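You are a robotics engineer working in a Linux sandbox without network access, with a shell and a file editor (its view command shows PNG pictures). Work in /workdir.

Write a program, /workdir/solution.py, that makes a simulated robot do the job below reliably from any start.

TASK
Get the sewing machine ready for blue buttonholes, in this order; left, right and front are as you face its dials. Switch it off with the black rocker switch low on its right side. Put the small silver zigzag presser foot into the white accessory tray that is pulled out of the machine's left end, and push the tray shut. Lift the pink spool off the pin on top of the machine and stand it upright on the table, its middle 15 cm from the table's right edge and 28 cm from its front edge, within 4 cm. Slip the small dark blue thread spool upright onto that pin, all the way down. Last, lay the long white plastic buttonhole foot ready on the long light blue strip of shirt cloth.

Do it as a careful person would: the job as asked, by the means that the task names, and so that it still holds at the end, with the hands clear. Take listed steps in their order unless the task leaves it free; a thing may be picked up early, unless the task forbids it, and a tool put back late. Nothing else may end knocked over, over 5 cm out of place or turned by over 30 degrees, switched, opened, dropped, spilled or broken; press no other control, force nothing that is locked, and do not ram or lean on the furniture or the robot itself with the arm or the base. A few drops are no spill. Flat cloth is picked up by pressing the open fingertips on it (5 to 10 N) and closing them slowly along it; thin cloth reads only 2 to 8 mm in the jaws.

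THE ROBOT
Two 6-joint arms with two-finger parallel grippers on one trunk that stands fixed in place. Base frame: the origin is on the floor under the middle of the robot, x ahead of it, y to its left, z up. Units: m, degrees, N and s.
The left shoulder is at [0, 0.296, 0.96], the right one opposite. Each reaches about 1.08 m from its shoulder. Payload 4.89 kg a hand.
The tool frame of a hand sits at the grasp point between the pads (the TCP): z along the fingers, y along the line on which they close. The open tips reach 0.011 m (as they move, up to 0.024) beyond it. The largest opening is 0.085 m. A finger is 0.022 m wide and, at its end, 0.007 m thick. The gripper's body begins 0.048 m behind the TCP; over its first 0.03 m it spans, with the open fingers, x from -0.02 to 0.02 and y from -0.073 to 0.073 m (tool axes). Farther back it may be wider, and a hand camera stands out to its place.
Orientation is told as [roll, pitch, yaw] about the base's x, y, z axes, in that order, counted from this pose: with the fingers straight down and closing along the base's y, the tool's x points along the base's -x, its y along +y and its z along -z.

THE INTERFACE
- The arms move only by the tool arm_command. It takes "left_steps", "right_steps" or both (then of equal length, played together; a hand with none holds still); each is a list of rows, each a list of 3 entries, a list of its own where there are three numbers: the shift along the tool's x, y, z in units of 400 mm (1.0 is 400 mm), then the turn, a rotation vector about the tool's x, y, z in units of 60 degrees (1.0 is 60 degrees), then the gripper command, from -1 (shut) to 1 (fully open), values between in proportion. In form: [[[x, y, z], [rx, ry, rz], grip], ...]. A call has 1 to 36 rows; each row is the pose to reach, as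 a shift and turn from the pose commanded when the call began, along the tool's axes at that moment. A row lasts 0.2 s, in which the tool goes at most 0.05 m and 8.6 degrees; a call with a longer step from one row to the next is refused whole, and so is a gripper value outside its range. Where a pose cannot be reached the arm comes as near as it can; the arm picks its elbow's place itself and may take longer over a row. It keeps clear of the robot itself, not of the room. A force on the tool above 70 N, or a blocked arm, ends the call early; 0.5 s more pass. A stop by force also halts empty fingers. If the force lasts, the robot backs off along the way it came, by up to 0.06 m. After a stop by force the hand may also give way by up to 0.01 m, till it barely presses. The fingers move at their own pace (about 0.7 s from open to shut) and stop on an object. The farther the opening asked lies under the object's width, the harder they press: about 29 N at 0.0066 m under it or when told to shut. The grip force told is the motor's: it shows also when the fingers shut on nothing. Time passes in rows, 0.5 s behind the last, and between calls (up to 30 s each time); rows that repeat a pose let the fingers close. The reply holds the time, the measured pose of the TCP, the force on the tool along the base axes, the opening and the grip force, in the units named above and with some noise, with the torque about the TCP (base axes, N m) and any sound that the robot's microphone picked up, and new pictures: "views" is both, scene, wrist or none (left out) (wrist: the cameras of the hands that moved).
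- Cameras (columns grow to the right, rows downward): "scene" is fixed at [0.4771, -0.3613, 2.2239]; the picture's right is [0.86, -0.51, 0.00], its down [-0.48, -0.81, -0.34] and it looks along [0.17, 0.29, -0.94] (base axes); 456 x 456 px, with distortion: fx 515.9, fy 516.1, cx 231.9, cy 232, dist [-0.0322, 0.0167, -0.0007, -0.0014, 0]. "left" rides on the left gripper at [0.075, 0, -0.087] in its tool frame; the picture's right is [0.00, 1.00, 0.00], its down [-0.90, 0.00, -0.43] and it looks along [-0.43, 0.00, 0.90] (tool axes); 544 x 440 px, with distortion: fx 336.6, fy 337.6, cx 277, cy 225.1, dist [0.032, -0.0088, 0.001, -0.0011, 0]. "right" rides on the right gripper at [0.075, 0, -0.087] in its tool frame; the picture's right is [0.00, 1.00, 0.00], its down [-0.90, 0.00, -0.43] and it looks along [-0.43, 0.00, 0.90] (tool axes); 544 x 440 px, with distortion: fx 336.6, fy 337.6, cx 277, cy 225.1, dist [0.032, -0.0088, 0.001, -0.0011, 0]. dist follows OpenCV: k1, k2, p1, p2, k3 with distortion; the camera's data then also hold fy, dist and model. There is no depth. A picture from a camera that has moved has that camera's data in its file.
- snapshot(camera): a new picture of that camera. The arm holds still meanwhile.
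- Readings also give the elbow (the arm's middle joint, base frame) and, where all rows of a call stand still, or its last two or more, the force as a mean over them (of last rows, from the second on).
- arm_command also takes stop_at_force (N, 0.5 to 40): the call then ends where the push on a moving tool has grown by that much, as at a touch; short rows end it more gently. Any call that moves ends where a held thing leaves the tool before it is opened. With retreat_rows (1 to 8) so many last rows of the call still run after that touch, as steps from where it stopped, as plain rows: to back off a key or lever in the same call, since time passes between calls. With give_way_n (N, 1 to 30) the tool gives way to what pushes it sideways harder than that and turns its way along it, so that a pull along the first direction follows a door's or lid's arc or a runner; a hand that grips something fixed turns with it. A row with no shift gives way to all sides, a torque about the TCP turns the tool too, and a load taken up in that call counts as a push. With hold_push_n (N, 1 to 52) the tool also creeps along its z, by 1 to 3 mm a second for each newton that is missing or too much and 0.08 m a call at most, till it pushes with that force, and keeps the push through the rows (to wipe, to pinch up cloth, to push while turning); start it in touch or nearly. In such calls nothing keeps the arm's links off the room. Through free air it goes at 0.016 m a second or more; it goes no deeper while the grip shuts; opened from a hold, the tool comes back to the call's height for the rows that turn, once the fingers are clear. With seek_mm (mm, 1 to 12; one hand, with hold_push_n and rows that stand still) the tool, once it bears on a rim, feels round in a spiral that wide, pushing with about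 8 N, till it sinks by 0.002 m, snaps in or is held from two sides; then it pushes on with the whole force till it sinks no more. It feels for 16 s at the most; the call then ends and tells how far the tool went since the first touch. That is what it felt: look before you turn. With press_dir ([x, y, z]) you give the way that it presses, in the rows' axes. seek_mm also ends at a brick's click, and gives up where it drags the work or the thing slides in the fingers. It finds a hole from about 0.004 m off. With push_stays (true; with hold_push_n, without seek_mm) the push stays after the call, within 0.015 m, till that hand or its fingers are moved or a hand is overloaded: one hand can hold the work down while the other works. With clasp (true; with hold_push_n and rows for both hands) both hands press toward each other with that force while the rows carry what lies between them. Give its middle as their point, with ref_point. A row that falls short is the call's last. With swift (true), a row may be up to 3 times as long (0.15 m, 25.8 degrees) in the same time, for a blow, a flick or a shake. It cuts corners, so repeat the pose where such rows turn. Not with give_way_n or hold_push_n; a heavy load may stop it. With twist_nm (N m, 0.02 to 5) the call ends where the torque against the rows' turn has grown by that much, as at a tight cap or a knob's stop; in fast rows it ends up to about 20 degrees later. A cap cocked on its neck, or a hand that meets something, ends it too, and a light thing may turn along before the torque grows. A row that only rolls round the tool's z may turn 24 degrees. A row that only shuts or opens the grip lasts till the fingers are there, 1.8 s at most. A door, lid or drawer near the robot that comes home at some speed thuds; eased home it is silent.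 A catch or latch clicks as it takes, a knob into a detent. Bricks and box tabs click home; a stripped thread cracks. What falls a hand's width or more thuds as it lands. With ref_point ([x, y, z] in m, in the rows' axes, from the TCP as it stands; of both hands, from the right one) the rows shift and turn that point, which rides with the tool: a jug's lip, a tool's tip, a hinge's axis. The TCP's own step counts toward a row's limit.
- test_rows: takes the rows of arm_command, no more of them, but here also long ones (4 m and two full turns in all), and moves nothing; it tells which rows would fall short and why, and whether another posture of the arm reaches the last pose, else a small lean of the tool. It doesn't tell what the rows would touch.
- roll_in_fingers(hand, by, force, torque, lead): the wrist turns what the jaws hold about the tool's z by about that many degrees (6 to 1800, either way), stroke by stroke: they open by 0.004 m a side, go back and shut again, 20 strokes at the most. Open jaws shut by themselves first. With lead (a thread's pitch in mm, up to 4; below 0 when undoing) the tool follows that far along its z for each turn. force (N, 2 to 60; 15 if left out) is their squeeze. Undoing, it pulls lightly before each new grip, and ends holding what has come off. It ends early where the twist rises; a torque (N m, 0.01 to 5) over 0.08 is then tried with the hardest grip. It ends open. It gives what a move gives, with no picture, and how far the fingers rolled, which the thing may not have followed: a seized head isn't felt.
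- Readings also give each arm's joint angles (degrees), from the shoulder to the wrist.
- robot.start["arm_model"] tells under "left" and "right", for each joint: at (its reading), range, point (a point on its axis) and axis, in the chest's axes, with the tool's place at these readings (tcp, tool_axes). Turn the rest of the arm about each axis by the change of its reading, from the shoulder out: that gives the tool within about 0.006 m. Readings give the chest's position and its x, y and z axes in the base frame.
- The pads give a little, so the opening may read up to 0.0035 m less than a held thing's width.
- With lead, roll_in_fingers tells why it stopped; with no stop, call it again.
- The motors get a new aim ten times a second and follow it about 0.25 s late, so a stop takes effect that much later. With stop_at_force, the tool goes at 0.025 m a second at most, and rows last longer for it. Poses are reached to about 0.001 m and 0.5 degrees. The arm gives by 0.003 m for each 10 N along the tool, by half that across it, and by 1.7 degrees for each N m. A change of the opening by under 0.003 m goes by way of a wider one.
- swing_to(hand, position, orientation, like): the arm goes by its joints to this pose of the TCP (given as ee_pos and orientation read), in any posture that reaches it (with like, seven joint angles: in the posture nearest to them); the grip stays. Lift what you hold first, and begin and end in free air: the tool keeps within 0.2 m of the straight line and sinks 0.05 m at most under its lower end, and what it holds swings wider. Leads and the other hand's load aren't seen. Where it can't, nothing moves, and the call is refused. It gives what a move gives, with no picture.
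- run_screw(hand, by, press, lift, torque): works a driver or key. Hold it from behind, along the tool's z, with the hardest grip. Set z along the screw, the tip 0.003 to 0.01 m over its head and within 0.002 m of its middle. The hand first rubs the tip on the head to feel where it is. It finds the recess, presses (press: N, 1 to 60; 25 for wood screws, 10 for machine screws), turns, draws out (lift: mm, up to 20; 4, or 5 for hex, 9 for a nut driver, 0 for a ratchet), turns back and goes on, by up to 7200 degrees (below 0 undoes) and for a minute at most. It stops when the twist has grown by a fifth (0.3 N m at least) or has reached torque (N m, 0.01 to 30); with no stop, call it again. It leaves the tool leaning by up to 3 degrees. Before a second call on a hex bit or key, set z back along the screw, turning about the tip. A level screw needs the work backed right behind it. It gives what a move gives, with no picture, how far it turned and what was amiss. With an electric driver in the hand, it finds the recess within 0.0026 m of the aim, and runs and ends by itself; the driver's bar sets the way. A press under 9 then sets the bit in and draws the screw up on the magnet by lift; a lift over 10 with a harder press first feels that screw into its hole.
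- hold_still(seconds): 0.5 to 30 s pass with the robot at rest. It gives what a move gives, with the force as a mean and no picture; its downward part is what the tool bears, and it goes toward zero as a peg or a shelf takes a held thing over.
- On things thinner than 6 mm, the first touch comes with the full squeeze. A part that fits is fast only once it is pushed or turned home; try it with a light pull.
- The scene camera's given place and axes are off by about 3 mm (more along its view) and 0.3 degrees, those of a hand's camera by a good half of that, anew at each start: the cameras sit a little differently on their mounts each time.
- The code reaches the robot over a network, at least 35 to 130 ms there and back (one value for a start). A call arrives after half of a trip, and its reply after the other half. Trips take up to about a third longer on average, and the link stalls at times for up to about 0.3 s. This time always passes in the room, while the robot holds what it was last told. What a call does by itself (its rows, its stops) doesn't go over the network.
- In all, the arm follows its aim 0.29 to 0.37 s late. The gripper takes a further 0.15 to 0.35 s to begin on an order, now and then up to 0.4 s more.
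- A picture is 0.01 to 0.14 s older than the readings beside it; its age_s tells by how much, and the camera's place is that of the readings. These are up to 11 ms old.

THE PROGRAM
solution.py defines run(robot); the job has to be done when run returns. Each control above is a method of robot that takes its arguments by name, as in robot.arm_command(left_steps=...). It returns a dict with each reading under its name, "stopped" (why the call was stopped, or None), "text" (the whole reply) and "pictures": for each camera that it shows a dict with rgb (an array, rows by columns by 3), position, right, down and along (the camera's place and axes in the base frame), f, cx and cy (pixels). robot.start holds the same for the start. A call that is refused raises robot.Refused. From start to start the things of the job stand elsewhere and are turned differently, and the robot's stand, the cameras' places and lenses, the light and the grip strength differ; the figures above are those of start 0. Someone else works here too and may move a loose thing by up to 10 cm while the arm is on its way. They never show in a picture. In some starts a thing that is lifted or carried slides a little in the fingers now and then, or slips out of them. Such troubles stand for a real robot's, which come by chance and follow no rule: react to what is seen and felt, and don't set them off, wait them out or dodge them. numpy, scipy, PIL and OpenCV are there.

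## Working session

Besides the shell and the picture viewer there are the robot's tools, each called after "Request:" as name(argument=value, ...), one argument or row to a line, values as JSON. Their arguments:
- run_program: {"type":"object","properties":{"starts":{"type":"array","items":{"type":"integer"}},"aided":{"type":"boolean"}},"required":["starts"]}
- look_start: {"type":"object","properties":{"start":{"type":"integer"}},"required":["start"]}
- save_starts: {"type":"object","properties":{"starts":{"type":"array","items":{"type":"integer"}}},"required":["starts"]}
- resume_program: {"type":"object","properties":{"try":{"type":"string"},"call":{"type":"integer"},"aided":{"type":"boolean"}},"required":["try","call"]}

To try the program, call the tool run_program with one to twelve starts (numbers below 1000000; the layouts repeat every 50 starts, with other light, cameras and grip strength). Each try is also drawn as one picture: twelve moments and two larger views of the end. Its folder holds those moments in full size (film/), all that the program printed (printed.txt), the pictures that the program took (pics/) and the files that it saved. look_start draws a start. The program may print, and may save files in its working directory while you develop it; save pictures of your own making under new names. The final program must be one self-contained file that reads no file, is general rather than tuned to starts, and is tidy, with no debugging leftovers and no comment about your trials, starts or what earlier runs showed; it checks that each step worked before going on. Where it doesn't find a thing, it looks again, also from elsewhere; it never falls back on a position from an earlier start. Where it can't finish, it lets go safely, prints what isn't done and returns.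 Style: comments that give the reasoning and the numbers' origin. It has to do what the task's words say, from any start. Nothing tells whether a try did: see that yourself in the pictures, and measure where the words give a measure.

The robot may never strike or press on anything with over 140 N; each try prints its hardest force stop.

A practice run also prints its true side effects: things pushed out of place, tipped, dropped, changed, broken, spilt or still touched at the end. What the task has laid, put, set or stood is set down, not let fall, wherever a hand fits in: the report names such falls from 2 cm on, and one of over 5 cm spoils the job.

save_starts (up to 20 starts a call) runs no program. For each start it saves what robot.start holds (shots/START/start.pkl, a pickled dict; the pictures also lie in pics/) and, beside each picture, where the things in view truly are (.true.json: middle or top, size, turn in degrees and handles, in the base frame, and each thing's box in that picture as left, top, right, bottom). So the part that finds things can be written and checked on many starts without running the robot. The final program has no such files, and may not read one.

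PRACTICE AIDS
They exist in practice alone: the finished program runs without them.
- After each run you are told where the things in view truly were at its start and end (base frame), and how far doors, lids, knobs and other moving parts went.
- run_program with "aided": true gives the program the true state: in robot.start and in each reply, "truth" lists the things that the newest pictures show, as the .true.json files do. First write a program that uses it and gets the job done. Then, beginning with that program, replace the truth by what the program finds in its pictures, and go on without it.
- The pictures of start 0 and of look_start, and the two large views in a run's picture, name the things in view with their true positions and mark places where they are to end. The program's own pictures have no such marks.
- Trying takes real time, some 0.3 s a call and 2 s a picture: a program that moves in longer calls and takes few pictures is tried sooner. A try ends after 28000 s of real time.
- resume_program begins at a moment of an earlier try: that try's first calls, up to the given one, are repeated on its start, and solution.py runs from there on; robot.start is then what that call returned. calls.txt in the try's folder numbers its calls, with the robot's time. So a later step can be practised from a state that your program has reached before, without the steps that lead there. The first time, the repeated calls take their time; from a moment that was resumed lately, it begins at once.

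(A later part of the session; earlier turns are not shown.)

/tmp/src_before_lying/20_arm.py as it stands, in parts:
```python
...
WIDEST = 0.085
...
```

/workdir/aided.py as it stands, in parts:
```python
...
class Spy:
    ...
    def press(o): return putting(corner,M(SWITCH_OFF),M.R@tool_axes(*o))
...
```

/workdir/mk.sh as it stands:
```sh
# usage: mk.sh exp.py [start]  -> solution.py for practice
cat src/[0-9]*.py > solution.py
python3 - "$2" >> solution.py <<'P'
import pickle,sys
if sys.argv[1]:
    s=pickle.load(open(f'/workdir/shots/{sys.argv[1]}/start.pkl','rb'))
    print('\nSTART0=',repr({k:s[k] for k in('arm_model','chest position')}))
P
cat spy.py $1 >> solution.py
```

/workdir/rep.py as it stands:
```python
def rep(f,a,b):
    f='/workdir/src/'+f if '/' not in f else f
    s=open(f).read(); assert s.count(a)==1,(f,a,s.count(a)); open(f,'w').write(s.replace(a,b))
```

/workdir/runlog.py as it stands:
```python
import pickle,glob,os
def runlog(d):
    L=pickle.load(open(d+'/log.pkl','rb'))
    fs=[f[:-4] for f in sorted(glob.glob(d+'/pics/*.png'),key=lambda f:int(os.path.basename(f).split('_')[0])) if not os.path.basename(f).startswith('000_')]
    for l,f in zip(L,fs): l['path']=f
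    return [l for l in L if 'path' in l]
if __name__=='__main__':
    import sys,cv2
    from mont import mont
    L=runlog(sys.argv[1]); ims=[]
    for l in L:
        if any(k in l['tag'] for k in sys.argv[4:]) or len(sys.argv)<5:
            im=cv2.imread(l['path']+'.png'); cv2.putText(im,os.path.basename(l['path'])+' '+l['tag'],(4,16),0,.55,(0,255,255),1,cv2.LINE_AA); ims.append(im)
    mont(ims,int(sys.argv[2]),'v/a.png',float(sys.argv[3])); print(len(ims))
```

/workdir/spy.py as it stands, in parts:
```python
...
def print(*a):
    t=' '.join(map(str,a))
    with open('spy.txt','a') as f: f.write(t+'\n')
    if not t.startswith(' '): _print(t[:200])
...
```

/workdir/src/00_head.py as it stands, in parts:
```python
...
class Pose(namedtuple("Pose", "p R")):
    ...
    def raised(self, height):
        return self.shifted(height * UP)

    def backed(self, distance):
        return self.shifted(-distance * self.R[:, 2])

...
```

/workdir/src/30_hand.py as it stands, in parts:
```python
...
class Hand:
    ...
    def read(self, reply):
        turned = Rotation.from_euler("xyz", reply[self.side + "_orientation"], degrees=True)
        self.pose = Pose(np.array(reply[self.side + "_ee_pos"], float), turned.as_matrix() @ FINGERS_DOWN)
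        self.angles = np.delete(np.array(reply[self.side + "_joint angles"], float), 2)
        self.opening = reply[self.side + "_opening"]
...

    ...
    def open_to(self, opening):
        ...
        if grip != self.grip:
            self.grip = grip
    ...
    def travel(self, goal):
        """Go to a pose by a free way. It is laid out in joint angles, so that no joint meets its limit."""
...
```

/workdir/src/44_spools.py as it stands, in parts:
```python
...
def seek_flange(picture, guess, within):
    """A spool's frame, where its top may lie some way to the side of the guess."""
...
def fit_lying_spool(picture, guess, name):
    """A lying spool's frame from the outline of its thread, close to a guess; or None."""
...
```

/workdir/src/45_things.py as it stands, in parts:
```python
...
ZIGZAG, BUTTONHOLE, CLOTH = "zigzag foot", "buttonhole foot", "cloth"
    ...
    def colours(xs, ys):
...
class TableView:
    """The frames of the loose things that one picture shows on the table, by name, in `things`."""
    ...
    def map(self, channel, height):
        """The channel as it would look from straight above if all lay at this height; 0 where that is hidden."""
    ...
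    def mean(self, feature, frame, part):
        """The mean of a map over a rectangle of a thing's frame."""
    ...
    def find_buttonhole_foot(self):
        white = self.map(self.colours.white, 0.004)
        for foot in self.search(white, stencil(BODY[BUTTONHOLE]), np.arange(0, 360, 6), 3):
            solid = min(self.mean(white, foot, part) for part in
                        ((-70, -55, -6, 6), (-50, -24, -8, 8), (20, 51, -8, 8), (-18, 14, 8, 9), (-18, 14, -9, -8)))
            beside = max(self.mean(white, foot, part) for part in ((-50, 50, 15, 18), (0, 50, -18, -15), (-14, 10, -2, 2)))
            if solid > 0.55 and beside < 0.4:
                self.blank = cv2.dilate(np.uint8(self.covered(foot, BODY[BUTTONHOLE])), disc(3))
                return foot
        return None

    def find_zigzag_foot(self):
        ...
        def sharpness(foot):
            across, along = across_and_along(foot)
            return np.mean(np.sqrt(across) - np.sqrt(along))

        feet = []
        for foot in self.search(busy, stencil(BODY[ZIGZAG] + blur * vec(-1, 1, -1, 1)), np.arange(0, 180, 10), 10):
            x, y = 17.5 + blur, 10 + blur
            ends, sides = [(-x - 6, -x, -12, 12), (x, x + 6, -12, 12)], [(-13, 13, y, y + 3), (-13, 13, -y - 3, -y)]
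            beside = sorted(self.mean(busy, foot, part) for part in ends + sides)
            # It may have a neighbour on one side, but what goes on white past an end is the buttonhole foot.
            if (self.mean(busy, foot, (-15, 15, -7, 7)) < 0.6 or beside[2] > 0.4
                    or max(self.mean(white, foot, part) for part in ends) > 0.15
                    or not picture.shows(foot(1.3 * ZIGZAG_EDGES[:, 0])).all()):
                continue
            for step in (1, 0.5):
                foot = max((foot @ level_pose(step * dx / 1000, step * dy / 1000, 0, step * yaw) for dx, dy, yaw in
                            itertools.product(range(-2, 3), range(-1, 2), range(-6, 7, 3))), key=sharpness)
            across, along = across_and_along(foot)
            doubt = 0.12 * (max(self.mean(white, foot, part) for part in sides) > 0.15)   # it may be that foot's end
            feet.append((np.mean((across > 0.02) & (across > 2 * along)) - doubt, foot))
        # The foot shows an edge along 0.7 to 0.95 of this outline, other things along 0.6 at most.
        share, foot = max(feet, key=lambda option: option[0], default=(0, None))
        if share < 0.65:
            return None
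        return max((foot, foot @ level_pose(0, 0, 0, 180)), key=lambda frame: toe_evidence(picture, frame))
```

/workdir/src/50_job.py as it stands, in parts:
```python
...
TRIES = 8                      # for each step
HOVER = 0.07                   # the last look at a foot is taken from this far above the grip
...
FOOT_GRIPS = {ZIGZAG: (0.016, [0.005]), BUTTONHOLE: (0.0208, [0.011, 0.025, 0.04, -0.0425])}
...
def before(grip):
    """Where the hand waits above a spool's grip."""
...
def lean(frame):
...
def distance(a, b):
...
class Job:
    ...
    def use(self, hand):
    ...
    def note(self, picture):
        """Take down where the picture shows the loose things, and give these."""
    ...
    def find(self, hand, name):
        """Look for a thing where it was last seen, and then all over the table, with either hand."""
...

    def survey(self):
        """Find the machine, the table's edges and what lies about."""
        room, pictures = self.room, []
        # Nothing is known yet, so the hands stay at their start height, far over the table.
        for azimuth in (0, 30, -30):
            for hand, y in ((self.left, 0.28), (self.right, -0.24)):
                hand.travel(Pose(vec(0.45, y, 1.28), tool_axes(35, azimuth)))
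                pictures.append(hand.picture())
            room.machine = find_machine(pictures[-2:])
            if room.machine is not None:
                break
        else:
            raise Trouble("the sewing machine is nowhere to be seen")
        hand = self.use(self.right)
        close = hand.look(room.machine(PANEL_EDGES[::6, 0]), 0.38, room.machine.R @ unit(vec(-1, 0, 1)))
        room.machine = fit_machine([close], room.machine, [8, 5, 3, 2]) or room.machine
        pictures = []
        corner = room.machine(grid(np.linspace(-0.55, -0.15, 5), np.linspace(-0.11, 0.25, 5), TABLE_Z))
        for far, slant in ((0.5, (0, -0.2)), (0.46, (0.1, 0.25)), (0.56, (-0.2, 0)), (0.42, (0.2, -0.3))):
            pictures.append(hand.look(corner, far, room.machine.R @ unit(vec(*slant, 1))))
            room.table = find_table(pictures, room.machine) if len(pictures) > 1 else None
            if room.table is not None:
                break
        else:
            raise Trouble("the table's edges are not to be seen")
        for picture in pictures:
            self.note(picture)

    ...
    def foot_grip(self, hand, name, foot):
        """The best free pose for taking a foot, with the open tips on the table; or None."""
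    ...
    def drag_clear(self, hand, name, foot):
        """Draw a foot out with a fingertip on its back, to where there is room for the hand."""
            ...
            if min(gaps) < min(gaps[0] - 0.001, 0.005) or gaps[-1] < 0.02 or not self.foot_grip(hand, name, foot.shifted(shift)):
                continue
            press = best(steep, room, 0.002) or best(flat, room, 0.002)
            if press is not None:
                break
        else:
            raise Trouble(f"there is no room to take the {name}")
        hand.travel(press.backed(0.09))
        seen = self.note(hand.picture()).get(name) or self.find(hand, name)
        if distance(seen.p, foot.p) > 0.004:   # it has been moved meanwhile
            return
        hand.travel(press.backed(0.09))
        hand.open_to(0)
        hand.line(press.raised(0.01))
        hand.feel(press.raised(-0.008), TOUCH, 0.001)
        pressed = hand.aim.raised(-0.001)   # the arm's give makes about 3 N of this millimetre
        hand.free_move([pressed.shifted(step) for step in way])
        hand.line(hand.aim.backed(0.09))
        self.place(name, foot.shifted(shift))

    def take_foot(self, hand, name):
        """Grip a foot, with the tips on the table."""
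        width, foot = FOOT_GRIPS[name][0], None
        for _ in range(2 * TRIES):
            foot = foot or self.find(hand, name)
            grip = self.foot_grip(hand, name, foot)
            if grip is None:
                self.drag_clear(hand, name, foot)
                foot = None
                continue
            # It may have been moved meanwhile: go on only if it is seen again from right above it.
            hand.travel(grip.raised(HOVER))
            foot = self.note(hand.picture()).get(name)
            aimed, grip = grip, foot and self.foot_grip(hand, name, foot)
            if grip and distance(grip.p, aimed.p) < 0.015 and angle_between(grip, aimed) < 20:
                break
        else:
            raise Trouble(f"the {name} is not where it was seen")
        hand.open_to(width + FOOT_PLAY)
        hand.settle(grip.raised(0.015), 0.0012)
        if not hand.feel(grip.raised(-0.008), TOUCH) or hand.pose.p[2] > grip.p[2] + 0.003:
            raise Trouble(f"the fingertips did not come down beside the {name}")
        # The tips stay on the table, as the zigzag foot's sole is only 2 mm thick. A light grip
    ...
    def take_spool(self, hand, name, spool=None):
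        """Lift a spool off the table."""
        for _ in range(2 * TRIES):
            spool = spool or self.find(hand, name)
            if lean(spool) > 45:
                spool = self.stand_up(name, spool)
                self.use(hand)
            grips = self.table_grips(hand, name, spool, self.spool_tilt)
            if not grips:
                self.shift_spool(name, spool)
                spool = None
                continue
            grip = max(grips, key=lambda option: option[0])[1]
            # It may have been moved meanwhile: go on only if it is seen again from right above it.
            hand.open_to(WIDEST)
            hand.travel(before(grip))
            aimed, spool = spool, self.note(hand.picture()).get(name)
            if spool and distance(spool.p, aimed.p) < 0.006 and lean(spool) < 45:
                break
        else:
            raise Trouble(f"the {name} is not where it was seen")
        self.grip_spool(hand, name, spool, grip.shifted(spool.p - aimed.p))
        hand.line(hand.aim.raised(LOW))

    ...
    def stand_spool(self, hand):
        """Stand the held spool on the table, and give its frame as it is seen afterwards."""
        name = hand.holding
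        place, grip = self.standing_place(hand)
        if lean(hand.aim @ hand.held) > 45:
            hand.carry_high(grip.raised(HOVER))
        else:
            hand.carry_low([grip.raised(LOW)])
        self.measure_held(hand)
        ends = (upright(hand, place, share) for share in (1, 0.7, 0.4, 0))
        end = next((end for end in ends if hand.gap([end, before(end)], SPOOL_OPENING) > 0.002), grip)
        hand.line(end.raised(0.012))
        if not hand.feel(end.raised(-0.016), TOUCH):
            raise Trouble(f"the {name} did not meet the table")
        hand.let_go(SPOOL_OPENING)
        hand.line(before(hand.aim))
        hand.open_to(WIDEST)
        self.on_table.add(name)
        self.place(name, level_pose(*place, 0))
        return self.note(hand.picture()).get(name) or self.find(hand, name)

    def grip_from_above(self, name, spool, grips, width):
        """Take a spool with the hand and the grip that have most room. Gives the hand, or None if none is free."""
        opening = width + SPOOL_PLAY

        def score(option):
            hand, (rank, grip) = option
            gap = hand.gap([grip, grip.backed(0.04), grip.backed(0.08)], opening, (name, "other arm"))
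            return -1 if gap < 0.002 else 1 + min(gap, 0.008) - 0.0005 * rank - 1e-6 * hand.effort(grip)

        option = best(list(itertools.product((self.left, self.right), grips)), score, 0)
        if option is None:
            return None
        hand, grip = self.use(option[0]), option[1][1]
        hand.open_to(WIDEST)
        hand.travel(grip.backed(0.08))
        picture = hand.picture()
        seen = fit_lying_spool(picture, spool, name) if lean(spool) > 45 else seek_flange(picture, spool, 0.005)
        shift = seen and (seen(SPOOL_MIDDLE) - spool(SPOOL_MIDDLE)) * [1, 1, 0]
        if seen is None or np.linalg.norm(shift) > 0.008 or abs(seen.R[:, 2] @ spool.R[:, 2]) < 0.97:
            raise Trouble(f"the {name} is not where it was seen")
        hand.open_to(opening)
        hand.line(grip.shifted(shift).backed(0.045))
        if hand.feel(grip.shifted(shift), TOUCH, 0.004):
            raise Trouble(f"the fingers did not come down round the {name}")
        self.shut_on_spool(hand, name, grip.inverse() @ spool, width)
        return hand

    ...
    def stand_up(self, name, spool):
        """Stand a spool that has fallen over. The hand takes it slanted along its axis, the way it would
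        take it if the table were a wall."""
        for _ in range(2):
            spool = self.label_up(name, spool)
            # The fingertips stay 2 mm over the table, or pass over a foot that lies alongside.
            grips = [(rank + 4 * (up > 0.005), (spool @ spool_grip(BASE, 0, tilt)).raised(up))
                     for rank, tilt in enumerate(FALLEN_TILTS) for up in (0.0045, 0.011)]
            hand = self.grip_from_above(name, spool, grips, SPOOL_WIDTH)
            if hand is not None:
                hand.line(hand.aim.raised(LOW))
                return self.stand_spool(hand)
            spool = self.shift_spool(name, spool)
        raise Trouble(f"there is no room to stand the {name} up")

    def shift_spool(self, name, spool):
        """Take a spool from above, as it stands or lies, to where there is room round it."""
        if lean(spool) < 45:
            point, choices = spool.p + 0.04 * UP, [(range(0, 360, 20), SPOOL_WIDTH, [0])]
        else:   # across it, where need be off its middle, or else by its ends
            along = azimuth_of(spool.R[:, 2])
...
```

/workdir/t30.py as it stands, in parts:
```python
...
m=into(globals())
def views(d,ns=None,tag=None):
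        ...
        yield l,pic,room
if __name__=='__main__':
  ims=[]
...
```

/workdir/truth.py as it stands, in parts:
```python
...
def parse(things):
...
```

View /workdir/v/a.png

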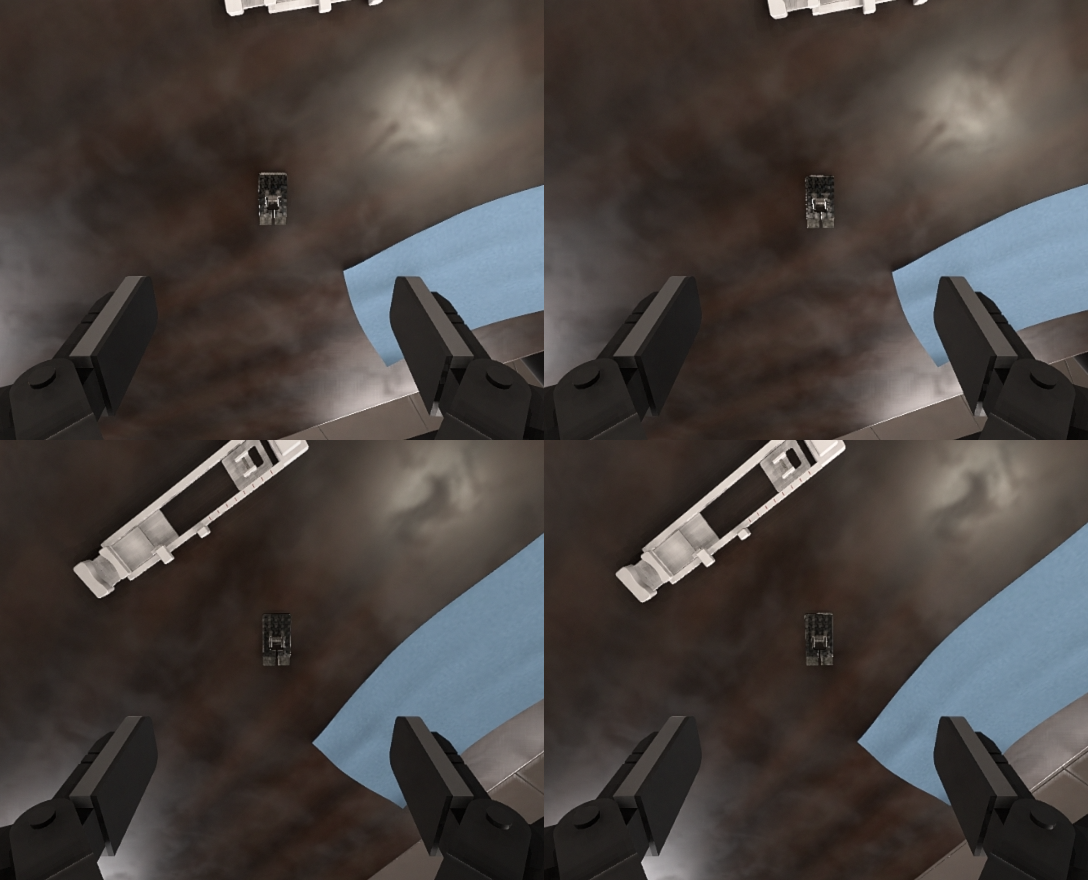

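```bash
cd /workdir; cat > t31.py <<'P'
from t30 import *
import sys
src=open('src/45_things.py').read()
src=src.replace("            # It may have a neighbour","            DBG.append([foot.p[:2].round(3).tolist(),round(foot.yaw),round(float(self.mean(busy, foot, (-15, 15, -7, 7))),2),round(float(beside[2]),2)])\n            # It may have a neighbour")
src=src.replace("        # The foot shows an edge along","            DBG[-1]+=['share',round(feet[-1][0],2),round(float(np.mean((across > 0.012) & (across > 2 * along))),2),round(float(sharpness(foot)),3)]\n        # The foot shows an edge along")
m.DBG=[]
exec(compile(src,'x','exec'),m.__dict__)
if __name__=='__main__':
  for l,pic,room in views('runs/031_start112',(39,42,45,48,61,64,67,70,76,82,88)):
    m.DBG.clear(); v=m.TableView(pic,room,{ZIGZAG,BUTTONHOLE}); print(l['n'],m.DBG[0],[d for d in m.DBG[1:] if 'share' in d])
P
python3 t31.py; grep -h bin_change runs/02[89]*/spy.txt runs/031*/spy.txt | awk '{printf "%.1f ", $3*1e4}'
```

```text
39 [[0.443, 0.247], 151, 1.0, 0.07, 'share', np.float64(0.9), 0.9, 0.249] [[[0.626, 0.225], 0, 0.94, 0.0, 'share', np.float64(0.37), 0.43, 0.088], [[0.391, 0.162], 90, 0.93, 0.17, 'share', np.float64(0.37), 0.42, 0.094], [[0.558, 0.376], 23, 0.69, 0.01, 'share', np.float64(0.3), 0.33, 0.069]]
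42 [[0.445, 0.247], 151, 0.99, 0.08, 'share', np.float64(0.63), 0.65, 0.148] []
45 [[0.444, 0.247], 150, 0.99, 0.06, 'share', np.float64(0.9), 0.9, 0.251] [[[0.559, 0.38], 97, 0.68, 0.0, 'share', np.float64(0.28), 0.3, 0.075]]
48 [[0.445, 0.247], 151, 0.99, 0.1, 'share', np.float64(0.65), 0.65, 0.148] []
61 [[0.442, 0.187], 125, 0.98, 0.0, 'share', np.float64(0.92), 0.92, 0.264] [[[0.628, 0.225], -6, 0.93, 0.01, 'share', np.float64(0.33), 0.35, 0.071], [[0.391, 0.162], 90, 0.91, 0.15, 'share', np.float64(0.37), 0.42, 0.093], [[0.558, 0.375], 29, 0.69, 0.0, 'share', np.float64(0.23), 0.35, 0.079], [[0.391, 0.157], 90, 0.87, 0.16, 'share', np.float64(0.33), 0.37, 0.086]]
64 [[0.443, 0.187], 127, 0.99, 0.02, 'share', np.float64(0.6), 0.65, 0.129] []
67 [[0.443, 0.187], 125, 0.99, 0.01, 'share', np.float64(0.88), 0.88, 0.233] [[[0.626, 0.226], 13, 0.91, 0.02, 'share', np.float64(0.32), 0.33, 0.075], [[0.395, 0.105], 160, 0.95, 0.08, 'share', np.float64(0.05), 0.25, 0.024], [[0.443, 0.187], 125, 0.99, 0.01, 'share', np.float64(0.88), 0.88, 0.233]]
70 [[0.443, 0.186], 126, 0.98, 0.02, 'share', np.float64(0.62), 0.67, 0.131] []
76 [[0.443, 0.187], 128, 0.97, 0.02, 'share', np.float64(0.57), 0.57, 0.099] []
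82 [[0.443, 0.187], 128, 0.97, 0.02, 'share', np.float64(0.6), 0.62, 0.126] []
88 [[0.443, 0.186], 127, 0.98, 0.02, 'share', np.float64(0.52), 0.53, 0.1] []
0.0 9.1 10.1 12.5 11.2 9.9 16.9 9.7 0.0 9.4 10.7 8.7 0.0 10.3 11.6 9.7 6.4 0.0 11.1 10.1 9.1 0.0 0.0 11.7 9.1 10.5 11.1 9.4 12.6 5.9 9.3 8.5 0.0 0.0 10.3 10.1 11.1 10.9 0.0 0.0 5.0 11.0 8.7 9.4 5.8 9.3 
```

```bash
cd /workdir; cp -r src /tmp/src_old; python3 - <<'P'
from rep import rep
rep('45_things.py','''        white = self.map(self.colours.white, 0.004)
        for foot in''','''        white, light = self.map(self.colours.white, 0.004), self.map(self.colours.light, 0.004)
        for foot in''')
rep('45_things.py','''            beside = max(self.mean(white, foot, part) for part in ((-50, 50, 15, 18), (0, 50, -18, -15), (-14, 10, -2, 2)))
''','''            # The lamp's glare on the wood can pass for white, but it is dimmer than the foot.
            bright = white * (light > 0.7 * self.mean(light, foot, (-50, -24, -8, 8)))
            beside = max(self.mean(bright, foot, part) for part in ((-50, 50, 15, 18), (0, 50, -18, -15), (-14, 10, -2, 2)))
''')
rep('50_job.py','''    def survey(self):''','''    def look_again(self, hand, name):
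        """Where a thing is now that the hand is near: someone may have moved it meanwhile. If glare or the
        picture's edge spoils this view, the hand looks from elsewhere and comes back."""
        here = hand.aim
        if name not in self.note(hand.picture()):
            self.find(hand, name)
            hand.travel(here)
        return self.seen[name]

    def survey(self):''')
rep('50_job.py','''        seen = self.note(hand.picture()).get(name) or self.find(hand, name)
        if distance(seen.p, foot.p) > 0.004:   # it has been moved meanwhile
            return
        hand.travel(press.backed(0.09))
''','''        if distance(self.look_again(hand, name).p, foot.p) > 0.004:
            return
''')
rep('50_job.py','''        width, foot = FOOT_GRIPS[name][0], None
        for _ in range(2 * TRIES):
            foot = foot or self.find(hand, name)
            grip = self.foot_grip(hand, name, foot)
            if grip is None:
                self.drag_clear(hand, name, foot)
                foot = None
                continue
            # It may have been moved meanwhile: go on only if it is seen again from right above it.
            hand.travel(grip.raised(HOVER))
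            foot = self.note(hand.picture()).get(name)
            aimed, grip = grip, foot and self.foot_grip(hand, name, foot)
''','''        width, foot = FOOT_GRIPS[name][0], self.find(hand, name)
        for _ in range(TRIES):
            aimed = self.foot_grip(hand, name, foot)
            if aimed is None:
                self.drag_clear(hand, name, foot)
                foot = self.find(hand, name)
                continue
            hand.travel(aimed.raised(HOVER))
            foot = self.look_again(hand, name)
            grip = self.foot_grip(hand, name, foot)
''')
rep('50_job.py','''        for _ in range(2 * TRIES):
            spool = spool or self.find(hand, name)
            if lean''','''        spool = spool or self.find(hand, name)
        for _ in range(TRIES):
            if lean''')
rep('50_job.py','''                self.shift_spool(name, spool)
                spool = None
                continue
            grip = max(grips, key=lambda option: option[0])[1]
            # It may have been moved meanwhile: go on only if it is seen again from right above it.
            hand.open_to(WIDEST)
            hand.travel(before(grip))
            aimed, spool = spool, self.note(hand.picture()).get(name)
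            if spool and distance''','''                spool = self.shift_spool(name, spool)
                self.use(hand)
                continue
            grip = max(grips, key=lambda option: option[0])[1]
            hand.open_to(WIDEST)
            hand.travel(before(grip))
            aimed, spool = spool, self.look_again(hand, name)
            if distance''')
rep('50_job.py','''        return self.note(hand.picture()).get(name) or self.find(hand, name)
''','''        return self.look_again(hand, name)
''')
rep('50_job.py','''        hand.travel(grip.backed(0.08))
        picture = hand.picture()
        seen = fit_lying_spool(picture, spool, name) if lean(spool) > 45 else seek_flange(picture, spool, 0.005)
        shift''','''        for far in (0.08, 0.13):
            hand.travel(grip.backed(far))
            picture = hand.picture()
            seen = fit_lying_spool(picture, spool, name) if lean(spool) > 45 else seek_flange(picture, spool, 0.005)
            if seen is not None:
                break
        shift''')
P
cat > t32.py <<'P'
# old against new buttonhole detection on run logs
from t30 import *
import sys,types
old=types.ModuleType('o'); old.__dict__.update(m.__dict__); exec(open('/tmp/src_old/45_things.py').read(),old.__dict__)
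def bh(M,pic,room):
    v=M.TableView(pic,room,set()); return v.find_buttonhole_foot()
n=same=0
for d in sys.argv[1:]:
    for l,pic,room in views(d,tag=lambda l:('find' in l['tag'] or 'take_' in l['tag'] or 'survey' in l['tag']) and l['n']<260):
        a=bh(old,pic,room); b=bh(m,pic,room); n+=1
        if (a is None)==(b is None) and (a is None or distance(a.p,b.p)<.001): same+=1
        else: print(d,l['n'],l['tag'][-20:],a and a.p[:2].round(3),b and b.p[:2].round(3),flush=True)
print(n,same)
P
(timeout 560 python3 t32.py runs/031_start1[1]* > /tmp/a.txt &  timeout 560 python3 t32.py runs/031_start1[2-5]* runs/029_start* > /tmp/b.txt; wait); cat /tmp/a.txt /tmp/b.txt | tail -40
```

```text
155 155
runs/031_start150 37 _foot/take_foot/find [ 0.759 -0.003] [ 0.756 -0.006]
runs/031_start150 150 nhole_foot/take_foot None [ 0.756 -0.006]
runs/031_start150 156 nhole_foot/take_foot None [ 0.756 -0.005]
runs/031_start150 162 nhole_foot/take_foot None [ 0.756 -0.006]
runs/031_start150 168 nhole_foot/take_foot None [ 0.756 -0.006]
runs/031_start150 174 nhole_foot/take_foot None [ 0.756 -0.006]
runs/031_start150 180 nhole_foot/take_foot None [ 0.756 -0.006]
runs/031_start150 186 nhole_foot/take_foot None [ 0.756 -0.006]
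runs/031_start150 192 nhole_foot/take_foot None [ 0.756 -0.006]
runs/031_start150 198 nhole_foot/take_foot None [ 0.756 -0.006]
runs/031_start150 204 nhole_foot/take_foot None [ 0.756 -0.006]
runs/031_start150 210 nhole_foot/take_foot None [ 0.756 -0.006]
runs/031_start150 216 nhole_foot/take_foot None [ 0.756 -0.006]
runs/031_start150 222 nhole_foot/take_foot None [ 0.756 -0.005]
runs/031_start150 228 nhole_foot/take_foot None [ 0.756 -0.006]
runs/031_start150 234 nhole_foot/take_foot None [ 0.756 -0.006]
runs/031_start150 240 nhole_foot/take_foot None [ 0.756 -0.005]
runs/031_start150 249 nhole_foot/take_foot None [ 0.756 -0.006]
runs/031_start150 255 nhole_foot/take_foot None [ 0.756 -0.005]
runs/029_start105 38 _foot/take_foot/find None [0.563 0.222]
```

```bash
cd /workdir; bash mk.sh e0.py; python3 -c "import ast;ast.parse(open('solution.py').read())"; python3 -m pyflakes solution.py 2>&1 | head
```

```text
python3.13: No module named pyflakes
```

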